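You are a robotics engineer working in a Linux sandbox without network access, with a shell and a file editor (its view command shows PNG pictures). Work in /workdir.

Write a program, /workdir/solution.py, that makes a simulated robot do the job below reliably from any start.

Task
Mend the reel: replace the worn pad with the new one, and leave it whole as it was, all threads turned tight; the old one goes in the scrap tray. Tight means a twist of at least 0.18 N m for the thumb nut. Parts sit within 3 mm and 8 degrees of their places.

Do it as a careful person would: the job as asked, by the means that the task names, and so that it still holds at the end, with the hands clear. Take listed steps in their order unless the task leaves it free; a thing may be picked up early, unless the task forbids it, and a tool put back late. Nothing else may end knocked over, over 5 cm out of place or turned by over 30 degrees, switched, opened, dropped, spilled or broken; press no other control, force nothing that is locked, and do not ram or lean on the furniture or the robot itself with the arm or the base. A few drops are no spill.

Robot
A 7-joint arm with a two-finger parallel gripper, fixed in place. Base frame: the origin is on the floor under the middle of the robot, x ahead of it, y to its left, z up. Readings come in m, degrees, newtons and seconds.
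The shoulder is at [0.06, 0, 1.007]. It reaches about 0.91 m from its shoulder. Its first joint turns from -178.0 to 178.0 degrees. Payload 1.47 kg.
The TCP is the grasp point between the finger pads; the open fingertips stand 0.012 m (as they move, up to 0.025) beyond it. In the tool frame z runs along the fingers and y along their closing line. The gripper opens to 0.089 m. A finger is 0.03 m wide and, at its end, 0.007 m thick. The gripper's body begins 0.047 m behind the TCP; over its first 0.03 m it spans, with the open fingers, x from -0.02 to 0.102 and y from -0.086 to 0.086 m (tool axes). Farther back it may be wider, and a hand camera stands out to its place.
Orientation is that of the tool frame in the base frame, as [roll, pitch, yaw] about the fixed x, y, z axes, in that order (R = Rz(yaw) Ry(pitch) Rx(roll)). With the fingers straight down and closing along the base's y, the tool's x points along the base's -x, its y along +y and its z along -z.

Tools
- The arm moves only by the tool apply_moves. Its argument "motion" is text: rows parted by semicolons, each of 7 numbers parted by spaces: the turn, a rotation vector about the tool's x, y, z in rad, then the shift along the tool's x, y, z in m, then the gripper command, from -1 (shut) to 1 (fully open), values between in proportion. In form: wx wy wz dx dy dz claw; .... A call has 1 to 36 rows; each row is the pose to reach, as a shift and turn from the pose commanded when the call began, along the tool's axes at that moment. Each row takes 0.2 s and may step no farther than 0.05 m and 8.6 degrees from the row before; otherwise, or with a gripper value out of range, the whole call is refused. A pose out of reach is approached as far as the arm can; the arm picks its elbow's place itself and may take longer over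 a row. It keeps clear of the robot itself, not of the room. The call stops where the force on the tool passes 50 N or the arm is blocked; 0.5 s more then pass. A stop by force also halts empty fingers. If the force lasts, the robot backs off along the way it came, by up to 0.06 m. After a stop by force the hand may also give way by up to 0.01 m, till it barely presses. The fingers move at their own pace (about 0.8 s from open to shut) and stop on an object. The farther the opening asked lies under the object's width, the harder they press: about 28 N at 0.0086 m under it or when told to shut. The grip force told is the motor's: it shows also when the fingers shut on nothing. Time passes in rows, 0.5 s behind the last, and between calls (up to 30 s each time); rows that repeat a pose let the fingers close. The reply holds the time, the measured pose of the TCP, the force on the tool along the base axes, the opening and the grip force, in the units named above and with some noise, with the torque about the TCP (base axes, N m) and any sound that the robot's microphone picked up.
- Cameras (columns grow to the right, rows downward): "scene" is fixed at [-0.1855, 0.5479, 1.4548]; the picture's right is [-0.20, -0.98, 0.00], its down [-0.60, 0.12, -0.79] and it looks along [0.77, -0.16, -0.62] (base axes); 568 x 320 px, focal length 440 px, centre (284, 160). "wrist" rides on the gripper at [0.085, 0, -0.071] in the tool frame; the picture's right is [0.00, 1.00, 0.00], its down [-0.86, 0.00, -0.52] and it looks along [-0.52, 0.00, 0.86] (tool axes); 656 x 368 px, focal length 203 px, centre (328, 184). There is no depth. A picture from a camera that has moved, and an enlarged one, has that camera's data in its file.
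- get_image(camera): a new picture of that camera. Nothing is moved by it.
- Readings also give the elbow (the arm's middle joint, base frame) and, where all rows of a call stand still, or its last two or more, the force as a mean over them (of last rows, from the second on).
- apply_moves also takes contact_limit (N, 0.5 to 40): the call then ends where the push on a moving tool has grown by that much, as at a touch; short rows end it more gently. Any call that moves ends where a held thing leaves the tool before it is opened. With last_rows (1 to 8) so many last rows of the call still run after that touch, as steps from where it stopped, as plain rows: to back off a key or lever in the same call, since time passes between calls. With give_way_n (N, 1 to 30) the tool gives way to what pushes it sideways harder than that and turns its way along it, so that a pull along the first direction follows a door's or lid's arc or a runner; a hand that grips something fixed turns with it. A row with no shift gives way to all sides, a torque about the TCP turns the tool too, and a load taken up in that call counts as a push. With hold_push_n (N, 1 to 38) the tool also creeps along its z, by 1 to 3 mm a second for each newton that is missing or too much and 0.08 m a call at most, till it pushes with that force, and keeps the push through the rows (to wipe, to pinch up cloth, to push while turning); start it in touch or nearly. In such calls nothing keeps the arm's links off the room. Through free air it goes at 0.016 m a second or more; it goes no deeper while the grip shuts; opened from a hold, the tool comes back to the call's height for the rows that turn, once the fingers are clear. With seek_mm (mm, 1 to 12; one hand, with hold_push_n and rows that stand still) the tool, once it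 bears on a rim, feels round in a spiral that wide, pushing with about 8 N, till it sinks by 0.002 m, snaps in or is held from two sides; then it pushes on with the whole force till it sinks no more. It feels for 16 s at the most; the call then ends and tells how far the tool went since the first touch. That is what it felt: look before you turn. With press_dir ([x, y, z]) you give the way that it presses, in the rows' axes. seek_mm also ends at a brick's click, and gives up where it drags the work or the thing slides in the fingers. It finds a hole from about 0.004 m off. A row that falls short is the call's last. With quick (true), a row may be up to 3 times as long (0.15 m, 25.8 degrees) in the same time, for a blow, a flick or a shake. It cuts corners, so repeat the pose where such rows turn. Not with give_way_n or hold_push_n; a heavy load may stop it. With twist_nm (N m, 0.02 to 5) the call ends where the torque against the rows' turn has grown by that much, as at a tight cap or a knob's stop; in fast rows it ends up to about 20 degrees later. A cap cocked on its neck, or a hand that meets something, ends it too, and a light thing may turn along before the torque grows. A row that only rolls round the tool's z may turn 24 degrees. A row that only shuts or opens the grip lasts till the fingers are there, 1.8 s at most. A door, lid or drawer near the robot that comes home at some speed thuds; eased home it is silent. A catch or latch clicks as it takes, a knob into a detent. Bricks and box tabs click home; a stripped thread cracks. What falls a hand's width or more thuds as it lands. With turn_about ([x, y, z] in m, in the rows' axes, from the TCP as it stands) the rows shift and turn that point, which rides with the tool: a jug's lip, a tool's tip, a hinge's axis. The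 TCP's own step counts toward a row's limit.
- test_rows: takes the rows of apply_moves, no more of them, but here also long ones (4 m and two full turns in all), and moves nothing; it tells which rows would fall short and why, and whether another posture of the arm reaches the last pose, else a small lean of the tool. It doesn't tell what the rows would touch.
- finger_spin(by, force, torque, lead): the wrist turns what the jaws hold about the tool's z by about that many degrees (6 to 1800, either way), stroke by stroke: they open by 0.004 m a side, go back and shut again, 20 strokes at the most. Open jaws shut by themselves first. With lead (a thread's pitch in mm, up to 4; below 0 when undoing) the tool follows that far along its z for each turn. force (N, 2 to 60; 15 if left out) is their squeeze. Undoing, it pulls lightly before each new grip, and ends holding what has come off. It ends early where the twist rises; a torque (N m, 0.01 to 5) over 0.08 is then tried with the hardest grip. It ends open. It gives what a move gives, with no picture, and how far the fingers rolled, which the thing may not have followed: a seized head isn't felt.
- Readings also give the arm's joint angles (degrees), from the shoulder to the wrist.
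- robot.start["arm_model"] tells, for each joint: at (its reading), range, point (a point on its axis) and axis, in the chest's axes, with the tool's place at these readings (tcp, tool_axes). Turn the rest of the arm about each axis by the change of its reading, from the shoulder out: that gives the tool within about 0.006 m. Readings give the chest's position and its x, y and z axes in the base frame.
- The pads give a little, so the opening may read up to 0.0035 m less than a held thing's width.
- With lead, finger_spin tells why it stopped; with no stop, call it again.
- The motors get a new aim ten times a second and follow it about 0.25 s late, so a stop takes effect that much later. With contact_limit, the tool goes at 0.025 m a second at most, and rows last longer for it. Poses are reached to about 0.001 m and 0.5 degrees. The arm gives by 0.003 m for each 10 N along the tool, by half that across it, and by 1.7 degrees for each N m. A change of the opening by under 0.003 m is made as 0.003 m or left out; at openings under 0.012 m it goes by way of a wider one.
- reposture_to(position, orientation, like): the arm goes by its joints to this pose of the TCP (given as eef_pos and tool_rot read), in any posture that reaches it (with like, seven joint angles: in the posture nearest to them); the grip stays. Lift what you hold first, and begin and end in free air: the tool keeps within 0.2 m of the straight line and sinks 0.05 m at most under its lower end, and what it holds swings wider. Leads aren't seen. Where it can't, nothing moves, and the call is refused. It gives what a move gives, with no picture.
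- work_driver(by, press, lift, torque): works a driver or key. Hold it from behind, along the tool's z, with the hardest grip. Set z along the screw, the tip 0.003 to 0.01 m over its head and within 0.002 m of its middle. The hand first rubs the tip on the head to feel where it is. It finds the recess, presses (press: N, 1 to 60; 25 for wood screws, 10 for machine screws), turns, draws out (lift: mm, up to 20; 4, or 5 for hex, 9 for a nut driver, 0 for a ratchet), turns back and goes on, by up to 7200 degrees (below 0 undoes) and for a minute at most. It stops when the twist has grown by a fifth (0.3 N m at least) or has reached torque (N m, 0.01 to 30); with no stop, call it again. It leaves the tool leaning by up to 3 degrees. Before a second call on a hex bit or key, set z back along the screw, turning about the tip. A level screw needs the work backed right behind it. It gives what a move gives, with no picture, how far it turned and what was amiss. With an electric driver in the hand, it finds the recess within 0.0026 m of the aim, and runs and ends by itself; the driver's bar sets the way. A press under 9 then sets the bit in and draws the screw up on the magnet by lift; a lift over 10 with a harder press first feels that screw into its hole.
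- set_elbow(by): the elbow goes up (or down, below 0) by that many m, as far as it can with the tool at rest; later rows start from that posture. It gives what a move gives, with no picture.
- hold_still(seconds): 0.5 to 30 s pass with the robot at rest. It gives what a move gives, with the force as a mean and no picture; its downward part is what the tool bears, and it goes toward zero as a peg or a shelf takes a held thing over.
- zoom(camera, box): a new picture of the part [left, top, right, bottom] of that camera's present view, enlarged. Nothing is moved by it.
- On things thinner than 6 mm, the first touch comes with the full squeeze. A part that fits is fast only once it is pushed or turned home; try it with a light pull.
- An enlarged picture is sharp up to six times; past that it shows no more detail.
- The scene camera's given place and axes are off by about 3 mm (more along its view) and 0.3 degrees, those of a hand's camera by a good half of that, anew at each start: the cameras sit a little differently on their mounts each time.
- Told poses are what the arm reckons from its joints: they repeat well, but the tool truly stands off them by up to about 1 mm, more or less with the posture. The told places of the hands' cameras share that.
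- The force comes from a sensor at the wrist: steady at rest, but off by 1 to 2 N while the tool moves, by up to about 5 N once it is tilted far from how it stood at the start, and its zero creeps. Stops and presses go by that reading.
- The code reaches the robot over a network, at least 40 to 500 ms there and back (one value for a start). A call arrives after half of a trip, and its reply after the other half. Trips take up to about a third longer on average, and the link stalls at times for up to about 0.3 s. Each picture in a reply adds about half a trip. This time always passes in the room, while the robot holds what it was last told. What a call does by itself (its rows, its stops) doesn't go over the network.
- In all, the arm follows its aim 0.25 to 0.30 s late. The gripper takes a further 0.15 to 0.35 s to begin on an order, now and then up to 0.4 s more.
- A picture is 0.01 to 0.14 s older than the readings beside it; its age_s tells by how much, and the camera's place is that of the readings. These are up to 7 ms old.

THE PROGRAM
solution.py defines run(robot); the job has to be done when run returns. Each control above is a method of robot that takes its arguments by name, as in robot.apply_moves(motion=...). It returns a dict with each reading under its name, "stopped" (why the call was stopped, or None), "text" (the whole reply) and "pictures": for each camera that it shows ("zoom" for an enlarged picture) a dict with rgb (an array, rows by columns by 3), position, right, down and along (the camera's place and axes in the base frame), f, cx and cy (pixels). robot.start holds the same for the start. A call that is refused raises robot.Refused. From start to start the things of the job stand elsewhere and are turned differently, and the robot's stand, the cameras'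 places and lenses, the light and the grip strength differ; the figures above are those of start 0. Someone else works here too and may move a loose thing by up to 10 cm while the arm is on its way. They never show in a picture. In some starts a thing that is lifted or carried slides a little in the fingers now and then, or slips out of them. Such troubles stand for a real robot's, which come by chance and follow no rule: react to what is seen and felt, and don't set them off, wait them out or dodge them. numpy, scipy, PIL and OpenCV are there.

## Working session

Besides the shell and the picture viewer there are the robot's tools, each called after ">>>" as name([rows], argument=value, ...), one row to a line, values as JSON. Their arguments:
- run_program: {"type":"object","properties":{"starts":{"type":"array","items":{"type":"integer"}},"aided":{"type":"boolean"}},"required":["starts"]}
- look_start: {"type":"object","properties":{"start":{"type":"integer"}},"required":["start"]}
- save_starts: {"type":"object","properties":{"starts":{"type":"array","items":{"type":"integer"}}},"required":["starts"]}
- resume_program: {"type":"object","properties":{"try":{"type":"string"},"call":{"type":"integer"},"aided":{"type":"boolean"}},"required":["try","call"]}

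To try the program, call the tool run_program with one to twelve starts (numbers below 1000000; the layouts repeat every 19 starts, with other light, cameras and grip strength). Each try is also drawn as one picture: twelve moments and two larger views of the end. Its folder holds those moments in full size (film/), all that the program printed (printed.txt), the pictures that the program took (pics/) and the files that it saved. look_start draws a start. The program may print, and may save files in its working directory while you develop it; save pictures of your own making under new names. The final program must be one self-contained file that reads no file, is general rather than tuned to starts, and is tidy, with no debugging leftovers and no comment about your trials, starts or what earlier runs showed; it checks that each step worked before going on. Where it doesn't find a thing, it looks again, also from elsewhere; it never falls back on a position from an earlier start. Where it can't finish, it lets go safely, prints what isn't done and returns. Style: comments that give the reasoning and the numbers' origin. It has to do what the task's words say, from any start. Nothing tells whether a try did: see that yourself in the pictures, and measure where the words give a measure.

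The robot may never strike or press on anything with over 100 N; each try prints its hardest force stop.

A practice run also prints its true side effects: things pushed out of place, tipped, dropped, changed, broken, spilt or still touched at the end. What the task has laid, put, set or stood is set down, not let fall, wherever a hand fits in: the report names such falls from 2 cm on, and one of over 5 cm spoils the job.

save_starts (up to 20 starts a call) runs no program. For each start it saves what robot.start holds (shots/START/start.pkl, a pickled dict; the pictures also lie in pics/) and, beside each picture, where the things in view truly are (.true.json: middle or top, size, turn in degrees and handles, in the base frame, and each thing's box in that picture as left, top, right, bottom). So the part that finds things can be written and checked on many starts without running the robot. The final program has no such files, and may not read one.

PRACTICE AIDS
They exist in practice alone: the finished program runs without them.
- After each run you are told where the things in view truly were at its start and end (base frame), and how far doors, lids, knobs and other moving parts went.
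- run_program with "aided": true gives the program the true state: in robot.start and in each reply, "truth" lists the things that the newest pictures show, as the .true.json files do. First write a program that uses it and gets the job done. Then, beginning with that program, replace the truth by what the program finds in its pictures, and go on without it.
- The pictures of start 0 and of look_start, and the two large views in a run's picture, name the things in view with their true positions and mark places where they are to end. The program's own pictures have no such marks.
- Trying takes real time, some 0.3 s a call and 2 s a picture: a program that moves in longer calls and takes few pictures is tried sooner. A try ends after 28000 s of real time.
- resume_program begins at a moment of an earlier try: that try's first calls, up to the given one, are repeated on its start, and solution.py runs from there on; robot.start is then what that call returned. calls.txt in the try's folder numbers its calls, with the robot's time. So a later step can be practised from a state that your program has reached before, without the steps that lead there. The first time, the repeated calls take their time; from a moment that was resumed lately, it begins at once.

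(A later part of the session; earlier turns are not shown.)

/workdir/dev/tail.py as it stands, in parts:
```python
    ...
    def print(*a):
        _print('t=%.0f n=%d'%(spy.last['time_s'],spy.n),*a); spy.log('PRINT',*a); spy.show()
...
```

>>> run_program(starts=[200,201,202,203,204,205,206,207,208,209,210,211])

```text
start 200: the program ran to its end; ended at 523 s after 283 calls; force stops 0; side effects: none; picture: runs/025_start200/film.png
truly, at the start (base frame, m): reel base middle [0.297, 0.518, 0.789], turned -40.0 degrees; new pad middle [0.45, 0.296, 0.744], turned 82.0 degrees; white reel flange middle [0.297, 0.518, 0.79], turned -40.0 degrees; satin ribbon roll middle [0.297, 0.518, 0.795], turned -40.0 degrees; blue reel flange middle [0.297, 0.518, 0.816], turned -40.0 degrees; thumb nut middle [0.297, 0.518, 0.831], turned -40.0 degrees; scrap tray top [0.521, 0.439, 0.744], turned -137.0 degrees; green serger cone middle [0.035, 0.771, 0.787], turned -135.0 degrees
truly, at the end (base frame, m): reel base middle [0.297, 0.518, 0.789], turned -40.0 degrees; white reel flange middle [0.297, 0.518, 0.79], turned -28.0 degrees; satin ribbon roll middle [0.297, 0.519, 0.795], turned -39.0 degrees; blue reel flange middle [0.297, 0.518, 0.816], turned -39.0 degrees; thumb nut middle [0.297, 0.518, 0.831], turned 8.0 degrees; worn pad middle [0.52, 0.439, 0.748], turned -114.0 degrees; scrap tray top [0.521, 0.439, 0.744], turned -137.0 degrees; scrap tray middle [0.521, 0.439, 0.75], turned -137.0 degrees; leaflet middle [0.584, 0.757, 0.873], turned -53.0 degrees; green serger cone middle [0.035, 0.771, 0.787], turned -135.0 degrees; thread mast middle [0.156, 0.891, 0.835], turned -135.0 degrees; mast block middle [0.156, 0.891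, 0.76], turned -45.0 degrees
Done: the reel is whole with the new pad, the nut is tight and the worn pad is in the tray.

start 201: the program ran to its end; ended at 445 s after 271 calls; force stops 0; side effects: none; picture: runs/025_start201/film.png
truly, at the start (base frame, m): reel base middle [0.525, 0.5, 0.789], turned -60.0 degrees; new pad middle [0.484, 0.186, 0.744], turned 109.0 degrees; white reel flange middle [0.525, 0.5, 0.79], turned -60.0 degrees; satin ribbon roll middle [0.525, 0.5, 0.795], turned -60.0 degrees; blue reel flange middle [0.525, 0.5, 0.816], turned -60.0 degrees; thumb nut middle [0.525, 0.5, 0.831], turned -60.0 degrees; scrap tray top [0.629, 0.328, 0.744], turned 155.0 degrees; flower center middle [0.668, 0.004, 0.748], turned -135.0 degrees
truly, at the end (base frame, m): reel base middle [0.525, 0.5, 0.789], turned -59.0 degrees; white reel flange middle [0.525, 0.501, 0.79], turned -58.0 degrees; blue reel flange middle [0.524, 0.5, 0.816], turned -56.0 degrees; thumb nut middle [0.525, 0.5, 0.831], turned -20.0 degrees; worn pad middle [0.629, 0.327, 0.748], turned -109.0 degrees; scrap tray top [0.629, 0.328, 0.744], turned 155.0 degrees; leaflet middle [0.703, 0.654, 0.873], turned -45.0 degrees; scrap tray middle [0.629, 0.328, 0.75], turned 155.0 degrees; thread mast middle [0.226, 0.75, 0.835], turned -135.0 degrees; mast block middle [0.226, 0.75, 0.76], turned -45.0 degrees
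Done: the reel is whole with the new pad, the nut is tight and the worn pad is in the tray.

start 202: the program ran to its end; ended at 433 s after 244 calls; force stops 0; side effects: none; picture: runs/025_start202/film.png
truly, at the start (base frame, m): reel base middle [0.344, 0.293, 0.789], turned -109.0 degrees; new pad middle [0.385, 0.135, 0.744], turned -138.0 degrees; white reel flange middle [0.344, 0.293, 0.79], turned -109.0 degrees; satin ribbon roll middle [0.344, 0.293, 0.795], turned -109.0 degrees; blue reel flange middle [0.344, 0.293, 0.816], turned -109.0 degrees; thumb nut middle [0.344, 0.293, 0.831], turned -109.0 degrees; scrap tray top [0.59, 0.234, 0.744], turned -41.0 degrees; flower center middle [0.562, -0.032, 0.748], turned -135.0 degrees; leaf pair middle [0.619, 0.018, 0.744], turned -70.0 degrees; leaf pair middle [0.615, -0.092, 0.744], turned -35.0 degrees; flower center middle [0.682, -0.053, 0.748], turned -135.0 degrees; pink blossom middle [0.693, 0.085, 0.744], turned -135.0 degrees; purple blossom middle [0.746, 0.011, 0.744], turned -118.0 degrees; scrap tray middle [0.59, 0.234, 0.75], turned -41.0 degrees
truly, at the end (base frame, m): reel base middle [0.344, 0.293, 0.789], turned -109.0 degrees; white reel flange middle [0.345, 0.293, 0.79], turned -110.0 degrees; blue reel flange middle [0.344, 0.293, 0.816], turned -107.0 degrees; thumb nut middle [0.344, 0.293, 0.831], turned -75.0 degrees; worn pad middle [0.591, 0.234, 0.748], turned 111.0 degrees; scrap tray top [0.59, 0.234, 0.744], turned -41.0 degrees; scrap tray middle [0.59, 0.234, 0.75], turned -41.0 degrees; leaflet middle [0.614, 0.535, 0.873], turned -49.0 degrees; leaf pair middle [0.619, 0.018, 0.744], turned -70.0 degrees; flower center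 middle [0.562, -0.032, 0.748], turned -135.0 degrees
Done: the reel is whole with the new pad, the nut is tight and the worn pad is in the tray.

start 203: the program ran to its end; ended at 555 s after 371 calls; force stops 0; side effects: none; picture: runs/025_start203/film.png
truly, at the start (base frame, m): reel base middle [0.507, 0.503, 0.789], turned -63.0 degrees; new pad middle [0.669, 0.216, 0.744], turned -130.0 degrees; white reel flange middle [0.507, 0.503, 0.79], turned -63.0 degrees; satin ribbon roll middle [0.507, 0.503, 0.795], turned -63.0 degrees; blue reel flange middle [0.507, 0.503, 0.816], turned -63.0 degrees; thumb nut middle [0.507, 0.503, 0.831], turned -63.0 degrees; scrap tray top [0.666, 0.394, 0.744], turned -50.0 degrees; flower center middle [0.704, 0.039, 0.748], turned -135.0 degrees
truly, at the end (base frame, m): reel base middle [0.507, 0.503, 0.789], turned -63.0 degrees; white reel flange middle [0.508, 0.503, 0.79], turned -64.0 degrees; blue reel flange middle [0.508, 0.503, 0.816], turned -64.0 degrees; thumb nut middle [0.507, 0.503, 0.831], turned 171.0 degrees; worn pad middle [0.666, 0.394, 0.748], turned -81.0 degrees; scrap tray top [0.666, 0.394, 0.744], turned -50.0 degrees; leaflet middle [0.616, 0.723, 0.873], turned -53.0 degrees; scrap tray middle [0.666, 0.394, 0.75], turned -50.0 degrees; thread mast middle [0.262, 0.785, 0.835], turned -135.0 degrees; mast block middle [0.262, 0.785, 0.76], turned -45.0 degrees; green serger cone middle [0.141, 0.665, 0.787], turned -135.0 degrees
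Trying again: the thumb nut slipped out of the fingers.
Trying again: the thumb nut sat badly in the fingers.
Trying again: the thumb nut sat badly in the fingers.
Trying again: the thumb nut sat badly in the fingers.
Done: the reel is whole with the new pad, the nut is tight and the worn pad is in the tray.

start 204: the program ran to its end; ended at 395 s after 245 calls; force stops 0; side effects: none; picture: runs/025_start204/film.png
truly, at the start (base frame, m): reel base middle [0.23, 0.472, 0.789], turned -57.0 degrees; new pad middle [0.335, 0.373, 0.744], turned 117.0 degrees; white reel flange middle [0.23, 0.472, 0.79], turned -57.0 degrees; satin ribbon roll middle [0.23, 0.472, 0.795], turned -57.0 degrees; blue reel flange middle [0.23, 0.472, 0.816], turned -57.0 degrees; thumb nut middle [0.23, 0.472, 0.831], turned -57.0 degrees; scrap tray top [0.483, 0.303, 0.744], turned -6.0 degrees; scrap tray middle [0.483, 0.303, 0.75], turned -6.0 degrees
truly, at the end (base frame, m): reel base middle [0.23, 0.472, 0.789], turned -57.0 degrees; white reel flange middle [0.229, 0.473, 0.79], turned -58.0 degrees; satin ribbon roll middle [0.229, 0.473, 0.795], turned -57.0 degrees; blue reel flange middle [0.23, 0.472, 0.816], turned -58.0 degrees; thumb nut middle [0.23, 0.472, 0.831], turned -33.0 degrees; worn pad middle [0.481, 0.303, 0.748], turned -174.0 degrees; scrap tray top [0.483, 0.303, 0.744], turned -6.0 degrees; leaflet middle [0.443, 0.739, 0.873], turned -29.0 degrees; scrap tray middle [0.483, 0.303, 0.75], turned -6.0 degrees; green serger cone middle [-0.035, 0.7, 0.787], turned -135.0 degrees; thread mast middle [0.085, 0.82, 0.835], turned -135.0 degrees; mast block middle [0.085, 0.82, 0.76], turned -45.0 degrees
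Done: the reel is whole with the new pad, the nut is tight and the worn pad is in the tray.

start 205: the program ran to its end; ended at 388 s after 244 calls; force stops 0; side effects: none; picture: runs/025_start205/film.png
truly, at the start (base frame, m): reel base middle [0.296, 0.492, 0.789], turned -17.0 degrees; new pad middle [0.368, 0.248, 0.744], turned -86.0 degrees; white reel flange middle [0.296, 0.492, 0.79], turned -17.0 degrees; satin ribbon roll middle [0.296, 0.492, 0.795], turned -17.0 degrees; blue reel flange middle [0.296, 0.492, 0.816], turned -17.0 degrees; thumb nut middle [0.296, 0.492, 0.831], turned -17.0 degrees; scrap tray top [0.486, 0.394, 0.744], turned 64.0 degrees; thread mast middle [0.085, 0.75, 0.835], turned -135.0 degrees; mast block middle [0.085, 0.75, 0.76], turned -45.0 degrees; scrap tray middle [0.486, 0.394, 0.75], turned 64.0 degrees
truly, at the end (base frame, m): reel base middle [0.296, 0.492, 0.789], turned -17.0 degrees; white reel flange middle [0.296, 0.492, 0.79], turned -24.0 degrees; satin ribbon roll middle [0.295, 0.491, 0.795], turned -28.0 degrees; blue reel flange middle [0.296, 0.492, 0.816], turned -33.0 degrees; thumb nut middle [0.296, 0.492, 0.831], turned 6.0 degrees; worn pad middle [0.487, 0.395, 0.748], turned -56.0 degrees; scrap tray top [0.486, 0.394, 0.744], turned 64.0 degrees; scrap tray middle [0.486, 0.394, 0.75], turned 64.0 degrees; leaflet middle [0.573, 0.637, 0.873], turned -40.0 degrees; thread mast middle [0.085, 0.75, 0.835], turned -135.0 degrees; mast block middle [0.085, 0.75, 0.76], turned -45.0 degrees; green serger cone middle [-0.035, 0.629, 0.787], turned -135.0 degrees
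Done: the reel is whole with the new pad, the nut is tight and the worn pad is in the tray.

start 206: the program ran to its end; ended at 473 s after 251 calls; force stops 0; side effects: none; picture: runs/025_start206/film.png
truly, at the start (base frame, m): reel base middle [0.175, 0.459, 0.789], turned -27.0 degrees; new pad middle [0.298, 0.345, 0.744], turned 66.0 degrees; white reel flange middle [0.175, 0.459, 0.79], turned -27.0 degrees; satin ribbon roll middle [0.175, 0.459, 0.795], turned -27.0 degrees; blue reel flange middle [0.175, 0.459, 0.816], turned -27.0 degrees; thumb nut middle [0.175, 0.459, 0.831], turned -27.0 degrees; scrap tray top [0.502, 0.294, 0.744], turned 107.0 degrees; flower center middle [0.491, 0.11, 0.748], turned -135.0 degrees; leaf pair middle [0.548, 0.159, 0.744], turned -70.0 degrees; scrap tray middle [0.502, 0.294, 0.75], turned 107.0 degrees; leaf pair middle [0.544, 0.05, 0.744], turned -35.0 degrees; flower center middle [0.612, 0.089, 0.748], turned -135.0 degrees; pink blossom middle [0.622, 0.226, 0.744], turned -135.0 degrees; purple blossom middle [0.675, 0.152, 0.744], turned -118.0 degrees
truly, at the end (base frame, m): reel base middle [0.175, 0.46, 0.789], turned -27.0 degrees; white reel flange middle [0.175, 0.46, 0.79], turned -21.0 degrees; satin ribbon roll middle [0.176, 0.461, 0.795], turned -27.0 degrees; blue reel flange middle [0.175, 0.46, 0.816], turned -28.0 degrees; thumb nut middle [0.175, 0.46, 0.831], turned 18.0 degrees; worn pad middle [0.5, 0.295, 0.748], turned -68.0 degrees; scrap tray top [0.502, 0.294, 0.744], turned 107.0 degrees; leaflet middle [0.405, 0.699, 0.873], turned -35.0 degrees; green serger cone middle [-0.071, 0.735, 0.787], turned -135.0 degrees; scrap tray middle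 [0.502, 0.294, 0.75], turned 107.0 degrees; thread mast middle [0.049, 0.856, 0.835], turned -135.0 degrees
Done: the reel is whole with the new pad, the nut is tight and the worn pad is in the tray.

start 207: the program ran to its end; ended at 449 s after 268 calls; force stops 0; side effects: none; picture: runs/025_start207/film.png
truly, at the start (base frame, m): reel base middle [0.414, 0.596, 0.789], turned 25.0 degrees; new pad middle [0.342, 0.423, 0.744], turned 21.0 degrees; white reel flange middle [0.414, 0.596, 0.79], turned 25.0 degrees; satin ribbon roll middle [0.414, 0.596, 0.795], turned 25.0 degrees; blue reel flange middle [0.414, 0.596, 0.816], turned 25.0 degrees; thumb nut middle [0.414, 0.596, 0.831], turned 25.0 degrees; scrap tray top [0.587, 0.469, 0.744], turned -32.0 degrees; green serger cone middle [0.035, 0.771, 0.787], turned -135.0 degrees
truly, at the end (base frame, m): reel base middle [0.414, 0.596, 0.789], turned 25.0 degrees; white reel flange middle [0.414, 0.597, 0.79], turned 23.0 degrees; satin ribbon roll middle [0.415, 0.597, 0.795], turned 24.0 degrees; blue reel flange middle [0.414, 0.596, 0.816], turned 24.0 degrees; thumb nut middle [0.414, 0.596, 0.831], turned 45.0 degrees; worn pad middle [0.586, 0.471, 0.748], turned 3.0 degrees; scrap tray top [0.587, 0.47, 0.744], turned -32.0 degrees; scrap tray middle [0.587, 0.47, 0.75], turned -32.0 degrees; leaflet middle [0.626, 0.803, 0.873], turned -51.0 degrees; thread mast middle [0.155, 0.891, 0.835], turned -135.0 degrees; mast block middle [0.155, 0.891, 0.76], turned -45.0 degrees; green serger cone middle [0.035, 0.771, 0.787], turned -135.0 degrees
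Trying again: the arm fell short of a place.
Done: the reel is whole with the new pad, the nut is tight and the worn pad is in the tray.

start 208: the program ran to its end; ended at 457 s after 261 calls; force stops 0; side effects: none; picture: runs/025_start208/film.png
truly, at the start (base frame, m): reel base middle [0.424, 0.418, 0.789], turned 1.0 degrees; new pad middle [0.487, 0.238, 0.744], turned 176.0 degrees; white reel flange middle [0.424, 0.418, 0.79], turned 1.0 degrees; satin ribbon roll middle [0.424, 0.418, 0.795], turned 1.0 degrees; blue reel flange middle [0.424, 0.418, 0.816], turned 1.0 degrees; thumb nut middle [0.424, 0.418, 0.831], turned 1.0 degrees; scrap tray top [0.606, 0.337, 0.744], turned -48.0 degrees; flower center middle [0.633, 0.039, 0.748], turned -135.0 degrees; leaf pair middle [0.686, -0.021, 0.744], turned -35.0 degrees; leaf pair middle [0.689, 0.089, 0.744], turned -70.0 degrees
truly, at the end (base frame, m): reel base middle [0.424, 0.418, 0.789], turned 0.0 degrees; white reel flange middle [0.425, 0.418, 0.79], turned 3.0 degrees; satin ribbon roll middle [0.425, 0.418, 0.795], turned 1.0 degrees; blue reel flange middle [0.425, 0.418, 0.816], turned 3.0 degrees; thumb nut middle [0.424, 0.418, 0.831], turned 43.0 degrees; worn pad middle [0.607, 0.337, 0.748], turned 43.0 degrees; scrap tray top [0.606, 0.337, 0.744], turned -48.0 degrees; scrap tray middle [0.606, 0.337, 0.75], turned -48.0 degrees; leaflet middle [0.639, 0.593, 0.873], turned -35.0 degrees; thread mast middle [0.191, 0.785, 0.835], turned -135.0 degrees
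Done: the reel is whole with the new pad, the nut is tight and the worn pad is in the tray.

start 209: the program ran to its end; ended at 474 s after 256 calls; force stops 0; side effects: none; picture: runs/025_start209/film.png
truly, at the start (base frame, m): reel base middle [0.443, 0.56, 0.789], turned -80.0 degrees; new pad middle [0.553, 0.438, 0.744], turned 175.0 degrees; white reel flange middle [0.443, 0.56, 0.79], turned -80.0 degrees; satin ribbon roll middle [0.443, 0.56, 0.795], turned -80.0 degrees; blue reel flange middle [0.443, 0.56, 0.816], turned -80.0 degrees; thumb nut middle [0.443, 0.56, 0.831], turned -80.0 degrees; scrap tray top [0.602, 0.305, 0.744], turned -30.0 degrees
truly, at the end (base frame, m): reel base middle [0.443, 0.56, 0.789], turned -80.0 degrees; white reel flange middle [0.443, 0.561, 0.79], turned -80.0 degrees; satin ribbon roll middle [0.444, 0.561, 0.795], turned -80.0 degrees; blue reel flange middle [0.443, 0.561, 0.816], turned -79.0 degrees; thumb nut middle [0.443, 0.56, 0.831], turned -46.0 degrees; worn pad middle [0.602, 0.304, 0.748], turned 50.0 degrees; scrap tray top [0.602, 0.305, 0.744], turned -30.0 degrees; leaflet middle [0.607, 0.695, 0.873], turned -45.0 degrees; thread mast middle [0.191, 0.785, 0.835], turned -135.0 degrees; scrap tray middle [0.602, 0.305, 0.75], turned -30.0 degrees; mast block middle [0.191, 0.785, 0.76], turned -45.0 degrees; green serger cone middle [0.071, 0.665, 0.787], turned -135.0 degrees
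Trying again: the worn pad slipped out of the fingers.
Done: the reel is whole with the new pad, the nut is tight and the worn pad is in the tray.

start 210: the program ran to its end; ended at 463 s after 251 calls; force stops 0; side effects: none; picture: runs/025_start210/film.png
truly, at the start (base frame, m): reel base middle [0.404, 0.517, 0.789], turned -19.0 degrees; new pad middle [0.47, 0.274, 0.744], turned 122.0 degrees; white reel flange middle [0.404, 0.517, 0.79], turned -19.0 degrees; satin ribbon roll middle [0.404, 0.517, 0.795], turned -19.0 degrees; blue reel flange middle [0.404, 0.517, 0.816], turned -19.0 degrees; thumb nut middle [0.404, 0.517, 0.831], turned -19.0 degrees; scrap tray top [0.552, 0.365, 0.744], turned 147.0 degrees; green serger cone middle [0.071, 0.665, 0.787], turned -135.0 degrees; cone holder middle [-0.028, 0.721, 0.76], turned -135.0 degrees; thread mast middle [0.191, 0.785, 0.835], turned -135.0 degrees; yellow serger cone middle [0.056, 0.792, 0.787], turned -135.0 degrees
truly, at the end (base frame, m): reel base middle [0.404, 0.517, 0.789], turned -19.0 degrees; white reel flange middle [0.404, 0.518, 0.79], turned -36.0 degrees; blue reel flange middle [0.404, 0.518, 0.816], turned -22.0 degrees; thumb nut middle [0.404, 0.517, 0.831], turned -6.0 degrees; worn pad middle [0.551, 0.364, 0.748], turned -146.0 degrees; scrap tray top [0.552, 0.365, 0.744], turned 147.0 degrees; scrap tray middle [0.552, 0.365, 0.75], turned 147.0 degrees; leaflet middle [0.637, 0.677, 0.873], turned -29.0 degrees; thread mast middle [0.191, 0.785, 0.835], turned -135.0 degrees; mast block middle [0.191, 0.785, 0.76], turned -45.0 degrees; green serger cone middle [0.071, 0.665, 0.787], turned -135.0 degrees
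Done: the reel is whole with the new pad, the nut is tight and the worn pad is in the tray.

start 211: the program ran to its end; ended at 419 s after 270 calls; force stops 0; side effects: none; picture: runs/025_start211/film.png
truly, at the start (base frame, m): reel base middle [0.436, 0.534, 0.789], turned -52.0 degrees; new pad middle [0.243, 0.553, 0.744], turned 88.0 degrees; white reel flange middle [0.436, 0.534, 0.79], turned -52.0 degrees; satin ribbon roll middle [0.436, 0.534, 0.795], turned -52.0 degrees; blue reel flange middle [0.436, 0.534, 0.816], turned -52.0 degrees; thumb nut middle [0.436, 0.534, 0.831], turned -52.0 degrees; scrap tray top [0.444, 0.283, 0.744], turned 116.0 degrees
truly, at the end (base frame, m): reel base middle [0.436, 0.534, 0.789], turned -53.0 degrees; white reel flange middle [0.436, 0.534, 0.79], turned -41.0 degrees; satin ribbon roll middle [0.437, 0.534, 0.795], turned -52.0 degrees; blue reel flange middle [0.435, 0.534, 0.816], turned -54.0 degrees; thumb nut middle [0.436, 0.534, 0.831], turned -180.0 degrees; worn pad middle [0.444, 0.284, 0.748], turned -74.0 degrees; scrap tray top [0.444, 0.283, 0.744], turned 116.0 degrees; leaflet middle [0.506, 0.76, 0.873], turned -40.0 degrees; scrap tray middle [0.444, 0.283, 0.75], turned 116.0 degrees; pink blossom middle [0.658, 0.262, 0.744], turned -135.0 degrees; leaf pair middle [0.583, 0.195, 0.744], turned -70.0 degrees; flower center middle [0.527, 0.145, 0.748], turned -135.0 degrees
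Trying again: the thumb nut slipped out of the fingers.
Done: the reel is whole with the new pad, the nut is tight and the worn pad is in the tray.
```

```bash
cd /workdir && ls runs/025_start203 runs/025_start203/film; ls runs/025_start203/pics | tail -3; tail -8 runs/025_start203/calls.txt | cut -c1-260; python -c "
from PIL import Image; print(Image.open('runs/025_start203/film.png').size)"
```

```text
runs/025_start203:
calls.txt
film
film.png
pics
printed.txt
solution.py

runs/025_start203/film:
00_0s.png
01_26s.png
02_57s.png
03_82s.png
04_105s.png
05_137s.png
06_185s.png
07_238s.png
08_297s.png
09_368s.png
10_458s.png
11_555s.png
401_zoom.png
413_zoom.json
413_zoom.png
364 547.1 s apply_moves
365 547.9 s apply_moves
366 548.6 s apply_moves
367 549.8 s apply_moves
368 551.4 s apply_moves
369 551.5 s zoom
370 553.6 s apply_moves
371 554.6 s apply_moves
(1280, 1000)
```

View /workdir/runs/025_start203/film.png

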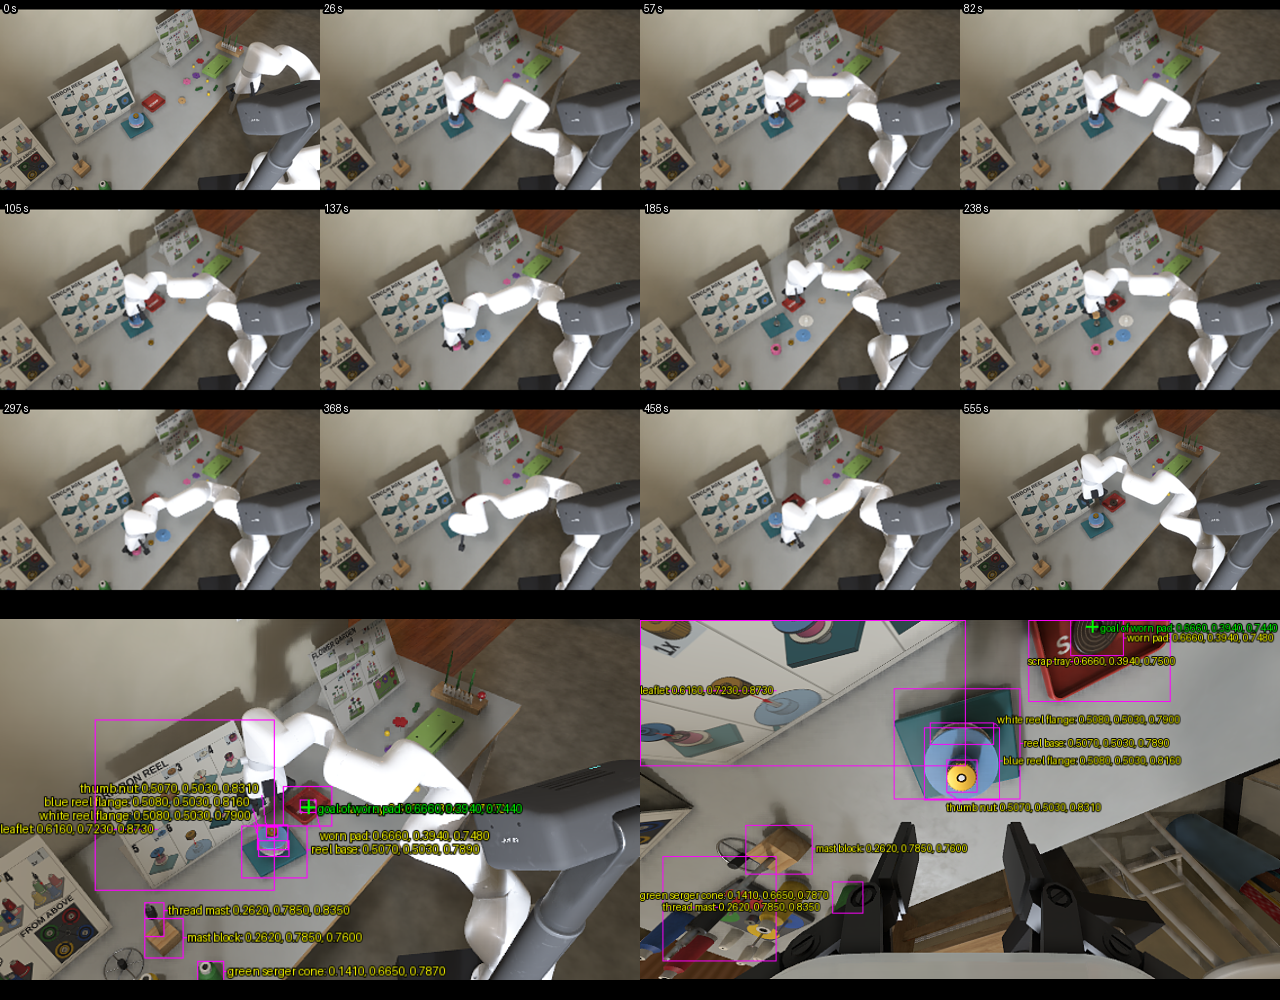

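```bash
cd /workdir && cat > dev/ends.py <<'EOF'
import sys,glob,json; from PIL import Image, ImageDraw
ds=sorted(glob.glob('runs/%s_*'%sys.argv[1])); W,H=328,184
S=Image.new('RGB',(4*W,((len(ds)+3)//4)*H))
for i,d in enumerate(ds):
    f=sorted(glob.glob(d+'/pics/*_zoom.png'),key=lambda s:int(s.split('/')[-1].split('_')[0]))[-1]
    im=Image.open(f).convert('RGB').resize((W,H),Image.LANCZOS); ImageDraw.Draw(im).text((3,3),d[-8:],fill=(255,255,0)); S.paste(im,(i%4*W,i//4*H))
S.save('m1.png')
EOF
python dev/ends.py 025; for f in runs/00[6-9]_*/log.txt runs/01[0-6]_*/log.txt runs/019_*/log.txt runs/02[1-3]_*/log.txt; do grep -H -B1 -A0 'PRINT.*slipped' $f | grep -B0 -A1 'left the tool\|held thing' | sed -E 's/runs\///; s/\/log.txt.//; s/ \[1?-?[0-9.]+, -?[0-9.]+, -?[0-9.]+\] F.*//' | paste - - | sed -E 's/\t.*again:/ /' | cut -c1-130; done 2>/dev/null
```

```text
012_start30105 [7s] mv12  t 207.6 [0.5687, 0.4309, 0.8771]  the worn pad slipped out of the fingers.
012_start3892 [16s] mv19 {'contact_limit': 6} t 185.3 [0.4433, 0.561, 0.8357]  the white flange slipped out of the fingers.
013_start63142 [4s] mv11  t 229.2 [0.2956, 0.3978, 0.8384]  the white flange slipped out of the fingers.
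013_start74173 [8s] mv11  t 321.2 [0.4353, 0.5261, 0.8826]  the blue flange slipped out of the fingers.
016_start77186 [5s] mv11  t 289.4 [0.3378, 0.4183, 0.8522]  the blue flange slipped out of the fingers.
016_start7993 [1s] mv7 {'contact_limit': 3} t 161.4 [0.174, 0.4144, 0.7904]  the white flange slipped out of the fingers.
016_start9370 [11s] mv11  t 141.2 [0.2707, 0.5321, 0.8176]  the blue flange slipped out of the fingers.
--	016_start93111 [20s] mv19 {'contact_limit': 6} t 204.5 [0.4145, 0.5957, 0.879]
016_start93PRINT Trying again: the white flange slipped out of the fingers.	
019_start76215 [17s] mv18  t 335.6 [0.3057, 0.5127, 0.8746]  the thumb nut slipped out of the fingers.
022_start57206 [4s] mv15  t 341.5 [0.3061, 0.43, 0.8277]  the white flange slipped out of the fingers.
022_start63285 [6s] mv11  t 420.9 [0.3097, 0.5179, 0.8839]  the thumb nut slipped out of the fingers.
```

View /workdir/m1.png

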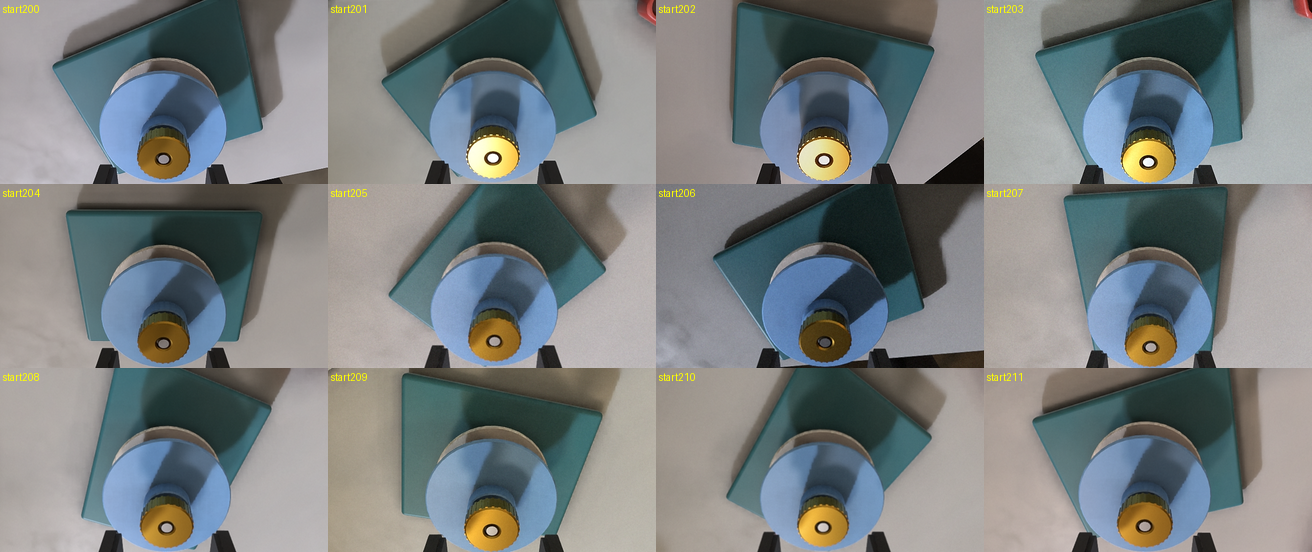

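```bash
cd /workdir && md5sum solution.py && wc -l solution.py && cat src/p*.py | md5sum && ls && sed -n 1,140p solution.py
```

```text
79679cab3d204413b669d35e34c91e48  solution.py
1432 solution.py
79679cab3d204413b669d35e34c91e48  -
__pycache__
dev
m1.png
m2.png
mk.sh
pics
runs
shots
solution.py
src
src_v1
src_v2
src_v3
start0
"""Mend the ribbon reel: take it apart, change the pad, build it up again and tighten the nut.

The reel is a stack on a spindle: pad, white flange, ribbon roll, blue flange, thumb nut.  Each
part is found by laying its known outline on the edges in a picture of the wrist camera.  The
same fit measures how a part sits in the fingers, so it can be centred over the spindle.
Lengths are in metres and angles in degrees, unless a name says otherwise.
"""
import itertools
from contextlib import suppress
from dataclasses import dataclass

import cv2
import numpy as np
from scipy.spatial.transform import Rotation

UP = np.array([0.0, 0.0, 1.0])
LEVEL = np.eye(3)
FLIP = np.diag([1.0, -1.0, -1.0])     # upside down; also a held part's axes in the tool's
SHOULDER = np.array([0.06, 0.0, 1.007])
REACH = 0.712         # from the shoulder to the wrist, 0.01 short of where the elbow locks straight
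HAND = 0.246          # from the wrist to the TCP
MAX_GAP = 0.089

# Heights above the floor, from the sizes of the table and of the kit.
TABLE = 0.740
PLATE = 0.7545        # top of the reel's base plate
TRAY_FLOOR = 0.744
SPINDLE_TOP = 0.838
THREAD_START = 0.8315  # underside of the nut where the thread lets go of it
PITCH = 0.00125       # the thread is M8

HOVER = 0.885         # TCP of the empty hand: the fingertips pass 0.02 over the reel
OVERLOOK = 1.06       # TCP for a view of the whole table, with the fingertips above the leaflet
CARRY_HIGH = 0.852    # underside of a part: clears the spindle even if the part slides by 0.01
CARRY_LOW = 0.787     # the same over the tray and the parked parts, so that a fall stays short

SIDE = 157.5          # the last joint lets the hand turn this far either way from its bearing
STROKE = 2 * SIDE     # which is a whole number of the nut's eight flats
LEAD = PITCH * STROKE / 360
TIGHT = 0.31          # N m; 0.18 is asked, a reading wavers by 0.1, and the reel turns along from 0.45


@dataclass(frozen=True)
class Shape:
    """A thing's measures, counted from the middle of its underside."""
    name: str
    half: tuple            # (radius,) of a round thing, (half length, half width) of a square one
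    band: tuple            # the heights between which it is that wide
    bevel: float           # radius with which the edges of that band are rounded
    height: float
    colour: tuple          # hue, its tolerance, least and most saturation, with the table as white
    bore: tuple = ()       # radius and height of the edge that shows of its hole
    hub: float = 0.0       # radius above the band
    seat: float = TABLE    # height of its underside in the whole reel
    opening: float = 0.0   # gap of the fingers on the way to it
    spare: float = 0.0     # height of the fingertips over its underside when it is held

    @property
    def radius(self):
        return float(np.linalg.norm(self.half))

    @property
    def width(self):
        """Where the fingers take it: flanges by the hub, the rest by the rim."""
        return 2 * (self.hub or self.radius)

    @property
    def drop(self):
        """From the TCP to its underside when it is held."""
        return fingertip(self.width) + self.spare


NUT = Shape('thumb nut', (0.01505,), (0.003, 0.0135), 0.0004, 0.015, (40, 14, 0.45, 1.1),
            bore=(0.00425, 0.0131), seat=0.824, opening=0.042, spare=0.002)
BLUE = Shape('blue flange', (0.0421,), (0, 0.003), 0.0006, 0.016, (216, 12, 0.18, 0.8),
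             bore=(0.0043, 0.0148), hub=0.015, seat=0.808, opening=0.046, spare=0.006)
ROLL = Shape('ribbon roll', (0.028,), (0, 0.0247), 0.0009, 0.025, (331, 16, 0.25, 0.9),
             bore=(0.0145, 0.0242), seat=0.783, opening=0.070, spare=0.004)
WHITE = Shape('white flange', (0.0421,), (0, 0.003), 0.0006, 0.022, (0, 180, -1, 0.3),
              bore=(0.0043, 0.0209), hub=0.012, seat=0.779, opening=0.040, spare=0.006)
WORN = Shape('worn pad', (0.0239,), (0, 0.009), 0.0009, 0.009, (20, 40, 0.0, 0.6),
             bore=(0.0044, 0.008), seat=0.770, opening=0.062, spare=0.0015)
NEW = Shape('new pad', (0.024,), (0, 0.009), 0.0009, 0.009, (33, 12, 0.24, 0.75),
            bore=(0.0044, 0.008), seat=0.770, opening=0.062, spare=0.0015)
BASE = Shape('reel', (0.0748, 0.0598), (0.001, 0.0145), 0.004, 0.030, (193, 12, 0.22, 1.1), hub=0.018)
SPINDLE = Shape('spindle', (0.004,), (0.030, 0.098), 0.0025, 0.098, (0, 180, -1, 1.1))
TRAY = Shape('scrap tray', (0.059, 0.049), (0, 0.020), 0.002, 0.020, (3, 12, 0.42, 1.1))


class Trouble(Exception):
    """A step did not work."""


class Beyond(Trouble):
    """A place is out of reach."""


# ---------------------------------------------------------------------------------- geometry
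# A pose is (axes, middle of the underside).  A scene is a dict from shape to pose.

def at(place, z):
    return np.array([place[0], place[1], z], float)


def unit(angle):
    return np.array([np.cos(np.radians(angle)), np.sin(np.radians(angle)), 0.0])


def direction(vector):
    return float(np.degrees(np.arctan2(vector[1], vector[0])))


def bearing(place):
    return direction(at(place, 0) - SHOULDER)


def apart(a, b):
    """Distance on the table, for single places or arrays of them."""
    return np.linalg.norm(np.asarray(a)[..., :2] - np.asarray(b)[..., :2], axis=-1)


def wrap(angle):
    return (angle + 180) % 360 - 180


def turn_by(rotvec):
    return cv2.Rodrigues(np.asarray(rotvec, float))[0]


def tilt_of(axes):
    return float(np.degrees(np.arccos(np.clip(axes[2, 2], -1, 1))))


def fingertip(gap):
    """How far the fingertips stand beyond the TCP: they swing on links 0.055 long."""
    return np.sqrt(0.055 ** 2 - (gap / 2 - 0.0089) ** 2) - 0.030


def circle(count):
    angles = np.linspace(0, 2 * np.pi, count, endpoint=False)
```

>>> run_program(starts=[212,213,214,215,216,217,218])

```text
start 212: the program ran to its end; ended at 415 s after 273 calls; force stops 0; side effects: none; picture: runs/026_start212/film.png
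truly, at the start (base frame, m): reel base middle [0.337, 0.45, 0.789], turned -46.0 degrees; new pad middle [0.413, 0.326, 0.744], turned -116.0 degrees; white reel flange middle [0.337, 0.45, 0.79], turned -46.0 degrees; satin ribbon roll middle [0.337, 0.45, 0.795], turned -46.0 degrees; blue reel flange middle [0.337, 0.45, 0.816], turned -46.0 degrees; thumb nut middle [0.337, 0.45, 0.831], turned -46.0 degrees; scrap tray top [0.485, 0.228, 0.744], turned -28.0 degrees; scrap tray middle [0.485, 0.228, 0.75], turned -28.0 degrees; leaflet middle [0.535, 0.533, 0.873], turned -40.0 degrees
truly, at the end (base frame, m): reel base middle [0.337, 0.45, 0.789], turned -46.0 degrees; white reel flange middle [0.337, 0.45, 0.79], turned -46.0 degrees; satin ribbon roll middle [0.338, 0.451, 0.795], turned -45.0 degrees; blue reel flange middle [0.337, 0.45, 0.816], turned -45.0 degrees; thumb nut middle [0.337, 0.45, 0.831], turned -8.0 degrees; worn pad middle [0.485, 0.227, 0.748], turned -173.0 degrees; scrap tray top [0.485, 0.228, 0.744], turned -28.0 degrees; leaflet middle [0.535, 0.533, 0.873], turned -40.0 degrees; scrap tray middle [0.485, 0.228, 0.75], turned -28.0 degrees; thread mast middle [0.085, 0.75, 0.835], turned -135.0 degrees; mast block middle [0.085, 0.75, 0.76], turned -45.0 degrees; green serger cone middle [-0.035, 0.629, 0.787], turned -135.0 degrees
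Done: the reel is whole with the new pad, the nut is tight and the worn pad is in the tray.

start 213: the program ran to its end; ended at 610 s after 322 calls; force stops 0; side effects: none; picture: runs/026_start213/film.png
truly, at the start (base frame, m): reel base middle [0.298, 0.462, 0.789], turned -83.0 degrees; new pad middle [0.502, 0.437, 0.744], turned 32.0 degrees; white reel flange middle [0.298, 0.462, 0.79], turned -83.0 degrees; satin ribbon roll middle [0.298, 0.462, 0.795], turned -83.0 degrees; blue reel flange middle [0.298, 0.462, 0.816], turned -83.0 degrees; thumb nut middle [0.298, 0.462, 0.831], turned -83.0 degrees; scrap tray top [0.553, 0.248, 0.744], turned -166.0 degrees; scrap tray middle [0.553, 0.248, 0.75], turned -166.0 degrees
truly, at the end (base frame, m): reel base middle [0.298, 0.462, 0.789], turned -83.0 degrees; white reel flange middle [0.298, 0.462, 0.79], turned -81.0 degrees; satin ribbon roll middle [0.298, 0.462, 0.795], turned -84.0 degrees; blue reel flange middle [0.298, 0.462, 0.816], turned -82.0 degrees; thumb nut middle [0.298, 0.462, 0.831], turned -39.0 degrees; worn pad middle [0.552, 0.248, 0.748], turned -177.0 degrees; scrap tray top [0.553, 0.248, 0.744], turned -166.0 degrees; leaflet middle [0.532, 0.717, 0.873], turned -35.0 degrees; thread mast middle [0.155, 0.82, 0.835], turned -135.0 degrees
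Trying again: the fingers did not get hold of the new pad.
Trying again: the fingers did not get hold of the new pad.
Trying again: the fingers did not get hold of the new pad.
Trying again: the fingers did not get hold of the new pad.
Done: the reel is whole with the new pad, the nut is tight and the worn pad is in the tray.

start 214: the program ran to its end; ended at 442 s after 259 calls; force stops 0; side effects: none; picture: runs/026_start214/film.png
truly, at the start (base frame, m): reel base middle [0.329, 0.589, 0.789], turned -45.0 degrees; new pad middle [0.541, 0.473, 0.744], turned -23.0 degrees; white reel flange middle [0.329, 0.589, 0.79], turned -45.0 degrees; satin ribbon roll middle [0.329, 0.589, 0.795], turned -45.0 degrees; blue reel flange middle [0.329, 0.589, 0.816], turned -45.0 degrees; thumb nut middle [0.329, 0.589, 0.831], turned -45.0 degrees; scrap tray top [0.5, 0.28, 0.744], turned 80.0 degrees; scrap tray middle [0.5, 0.28, 0.75], turned 80.0 degrees
truly, at the end (base frame, m): reel base middle [0.329, 0.59, 0.789], turned -45.0 degrees; white reel flange middle [0.329, 0.59, 0.79], turned -55.0 degrees; satin ribbon roll middle [0.33, 0.591, 0.795], turned -46.0 degrees; blue reel flange middle [0.329, 0.59, 0.816], turned -45.0 degrees; thumb nut middle [0.329, 0.59, 0.831], turned -12.0 degrees; worn pad middle [0.5, 0.28, 0.748], turned -80.0 degrees; scrap tray top [0.5, 0.28, 0.744], turned 80.0 degrees; leaflet middle [0.619, 0.705, 0.873], turned -38.0 degrees; thread mast middle [0.155, 0.891, 0.835], turned -135.0 degrees; green serger cone middle [0.035, 0.771, 0.787], turned -135.0 degrees; mast block middle [0.155, 0.891, 0.76], turned -45.0 degrees; scrap tray middle [0.5, 0.28, 0.75], turned 80.0 degrees
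Done: the reel is whole with the new pad, the nut is tight and the worn pad is in the tray.

start 215: the program ran to its end; ended at 492 s after 253 calls; force stops 0; side effects: none; picture: runs/026_start215/film.png
truly, at the start (base frame, m): reel base middle [0.421, 0.413, 0.789], turned -45.0 degrees; new pad middle [0.551, 0.174, 0.744], turned 72.0 degrees; white reel flange middle [0.421, 0.413, 0.79], turned -45.0 degrees; satin ribbon roll middle [0.421, 0.413, 0.795], turned -45.0 degrees; blue reel flange middle [0.421, 0.413, 0.816], turned -45.0 degrees; thumb nut middle [0.421, 0.413, 0.831], turned -45.0 degrees; scrap tray top [0.608, 0.304, 0.744], turned -44.0 degrees
truly, at the end (base frame, m): reel base middle [0.421, 0.413, 0.789], turned -45.0 degrees; white reel flange middle [0.421, 0.414, 0.79], turned -43.0 degrees; satin ribbon roll middle [0.422, 0.414, 0.795], turned -46.0 degrees; blue reel flange middle [0.421, 0.414, 0.816], turned -43.0 degrees; thumb nut middle [0.421, 0.413, 0.831], turned -7.0 degrees; worn pad middle [0.606, 0.305, 0.748], turned -74.0 degrees; scrap tray top [0.608, 0.304, 0.744], turned -44.0 degrees; scrap tray middle [0.608, 0.304, 0.75], turned -44.0 degrees; leaflet middle [0.638, 0.623, 0.873], turned -40.0 degrees; thread mast middle [0.191, 0.785, 0.835], turned -135.0 degrees
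Done: the reel is whole with the new pad, the nut is tight and the worn pad is in the tray.

start 216: the program ran to its end; ended at 491 s after 256 calls; force stops 0; side effects: none; picture: runs/026_start216/film.png
truly, at the start (base frame, m): reel base middle [0.174, 0.567, 0.789], turned -15.0 degrees; new pad middle [0.382, 0.456, 0.744], turned -85.0 degrees; white reel flange middle [0.174, 0.567, 0.79], turned -15.0 degrees; satin ribbon roll middle [0.174, 0.567, 0.795], turned -15.0 degrees; blue reel flange middle [0.174, 0.567, 0.816], turned -15.0 degrees; thumb nut middle [0.174, 0.567, 0.831], turned -15.0 degrees; scrap tray top [0.439, 0.286, 0.744], turned -65.0 degrees; green serger cone middle [-0.106, 0.7, 0.787], turned -135.0 degrees
truly, at the end (base frame, m): reel base middle [0.174, 0.567, 0.789], turned -15.0 degrees; white reel flange middle [0.174, 0.567, 0.79], turned -13.0 degrees; satin ribbon roll middle [0.174, 0.567, 0.795], turned -16.0 degrees; blue reel flange middle [0.174, 0.566, 0.816], turned -13.0 degrees; thumb nut middle [0.174, 0.567, 0.831], turned 18.0 degrees; worn pad middle [0.439, 0.288, 0.748], turned -60.0 degrees; scrap tray top [0.439, 0.286, 0.744], turned -65.0 degrees; leaflet middle [0.437, 0.632, 0.873], turned -46.0 degrees; thread mast middle [0.014, 0.82, 0.835], turned -135.0 degrees; green serger cone middle [-0.106, 0.7, 0.787], turned -135.0 degrees; mast block middle [0.014, 0.82, 0.76], turned -45.0 degrees; yellow serger cone middle [-0.12, 0.827, 0.787], turned -135.0 degrees; scrap tray middle [0.439, 0.286, 0.75], turned -65.0 degrees
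Done: the reel is whole with the new pad, the nut is tight and the worn pad is in the tray.

start 217: the program ran to its end; ended at 501 s after 269 calls; force stops 0; side effects: none; picture: runs/026_start217/film.png
truly, at the start (base frame, m): reel base middle [0.342, 0.54, 0.789], turned -27.0 degrees; new pad middle [0.408, 0.364, 0.744], turned -92.0 degrees; white reel flange middle [0.342, 0.54, 0.79], turned -27.0 degrees; blue reel flange middle [0.342, 0.54, 0.816], turned -27.0 degrees; thumb nut middle [0.342, 0.54, 0.831], turned -27.0 degrees; scrap tray top [0.552, 0.29, 0.744], turned -35.0 degrees; leaflet middle [0.55, 0.664, 0.873], turned -38.0 degrees
truly, at the end (base frame, m): reel base middle [0.342, 0.541, 0.789], turned -27.0 degrees; white reel flange middle [0.343, 0.541, 0.79], turned -28.0 degrees; blue reel flange middle [0.342, 0.541, 0.816], turned -26.0 degrees; thumb nut middle [0.342, 0.541, 0.831], turned 5.0 degrees; worn pad middle [0.552, 0.29, 0.748], turned -166.0 degrees; scrap tray top [0.552, 0.29, 0.744], turned -35.0 degrees; leaflet middle [0.55, 0.664, 0.873], turned -38.0 degrees; thread mast middle [0.155, 0.82, 0.835], turned -135.0 degrees; green serger cone middle [0.035, 0.7, 0.787], turned -135.0 degrees; mast block middle [0.155, 0.82, 0.76], turned -45.0 degrees; scrap tray middle [0.552, 0.29, 0.75], turned -35.0 degrees
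Trying again: the blue flange slipped out of the fingers.
Done: the reel is whole with the new pad, the nut is tight and the worn pad is in the tray.

start 218: the program ran to its end; ended at 394 s after 246 calls; force stops 0; side effects: none; picture: runs/026_start218/film.png
truly, at the start (base frame, m): reel base middle [0.236, 0.422, 0.789], turned -107.0 degrees; new pad middle [0.469, 0.107, 0.744], turned 97.0 degrees; white reel flange middle [0.236, 0.422, 0.79], turned -107.0 degrees; blue reel flange middle [0.236, 0.422, 0.816], turned -107.0 degrees; thumb nut middle [0.236, 0.422, 0.831], turned -107.0 degrees; scrap tray top [0.474, 0.294, 0.744], turned 2.0 degrees; thread mast middle [0.085, 0.75, 0.835], turned -135.0 degrees; leaflet middle [0.518, 0.651, 0.873], turned -49.0 degrees; scrap tray middle [0.474, 0.294, 0.75], turned 2.0 degrees; green serger cone middle [-0.035, 0.629, 0.787], turned -135.0 degrees
truly, at the end (base frame, m): reel base middle [0.236, 0.421, 0.789], turned -107.0 degrees; white reel flange middle [0.236, 0.422, 0.79], turned -112.0 degrees; blue reel flange middle [0.236, 0.422, 0.816], turned -108.0 degrees; thumb nut middle [0.236, 0.421, 0.831], turned -79.0 degrees; worn pad middle [0.473, 0.288, 0.748], turned 142.0 degrees; scrap tray top [0.474, 0.294, 0.744], turned 2.0 degrees; scrap tray middle [0.474, 0.294, 0.75], turned 2.0 degrees; thread mast middle [0.085, 0.75, 0.835], turned -135.0 degrees; leaflet middle [0.518, 0.651, 0.873], turned -49.0 degrees; green serger cone middle [-0.035, 0.629, 0.787], turned -135.0 degrees; mast block middle [0.085, 0.75, 0.76], turned -45.0 degrees
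Done: the reel is whole with the new pad, the nut is tight and the worn pad is in the tray.
```

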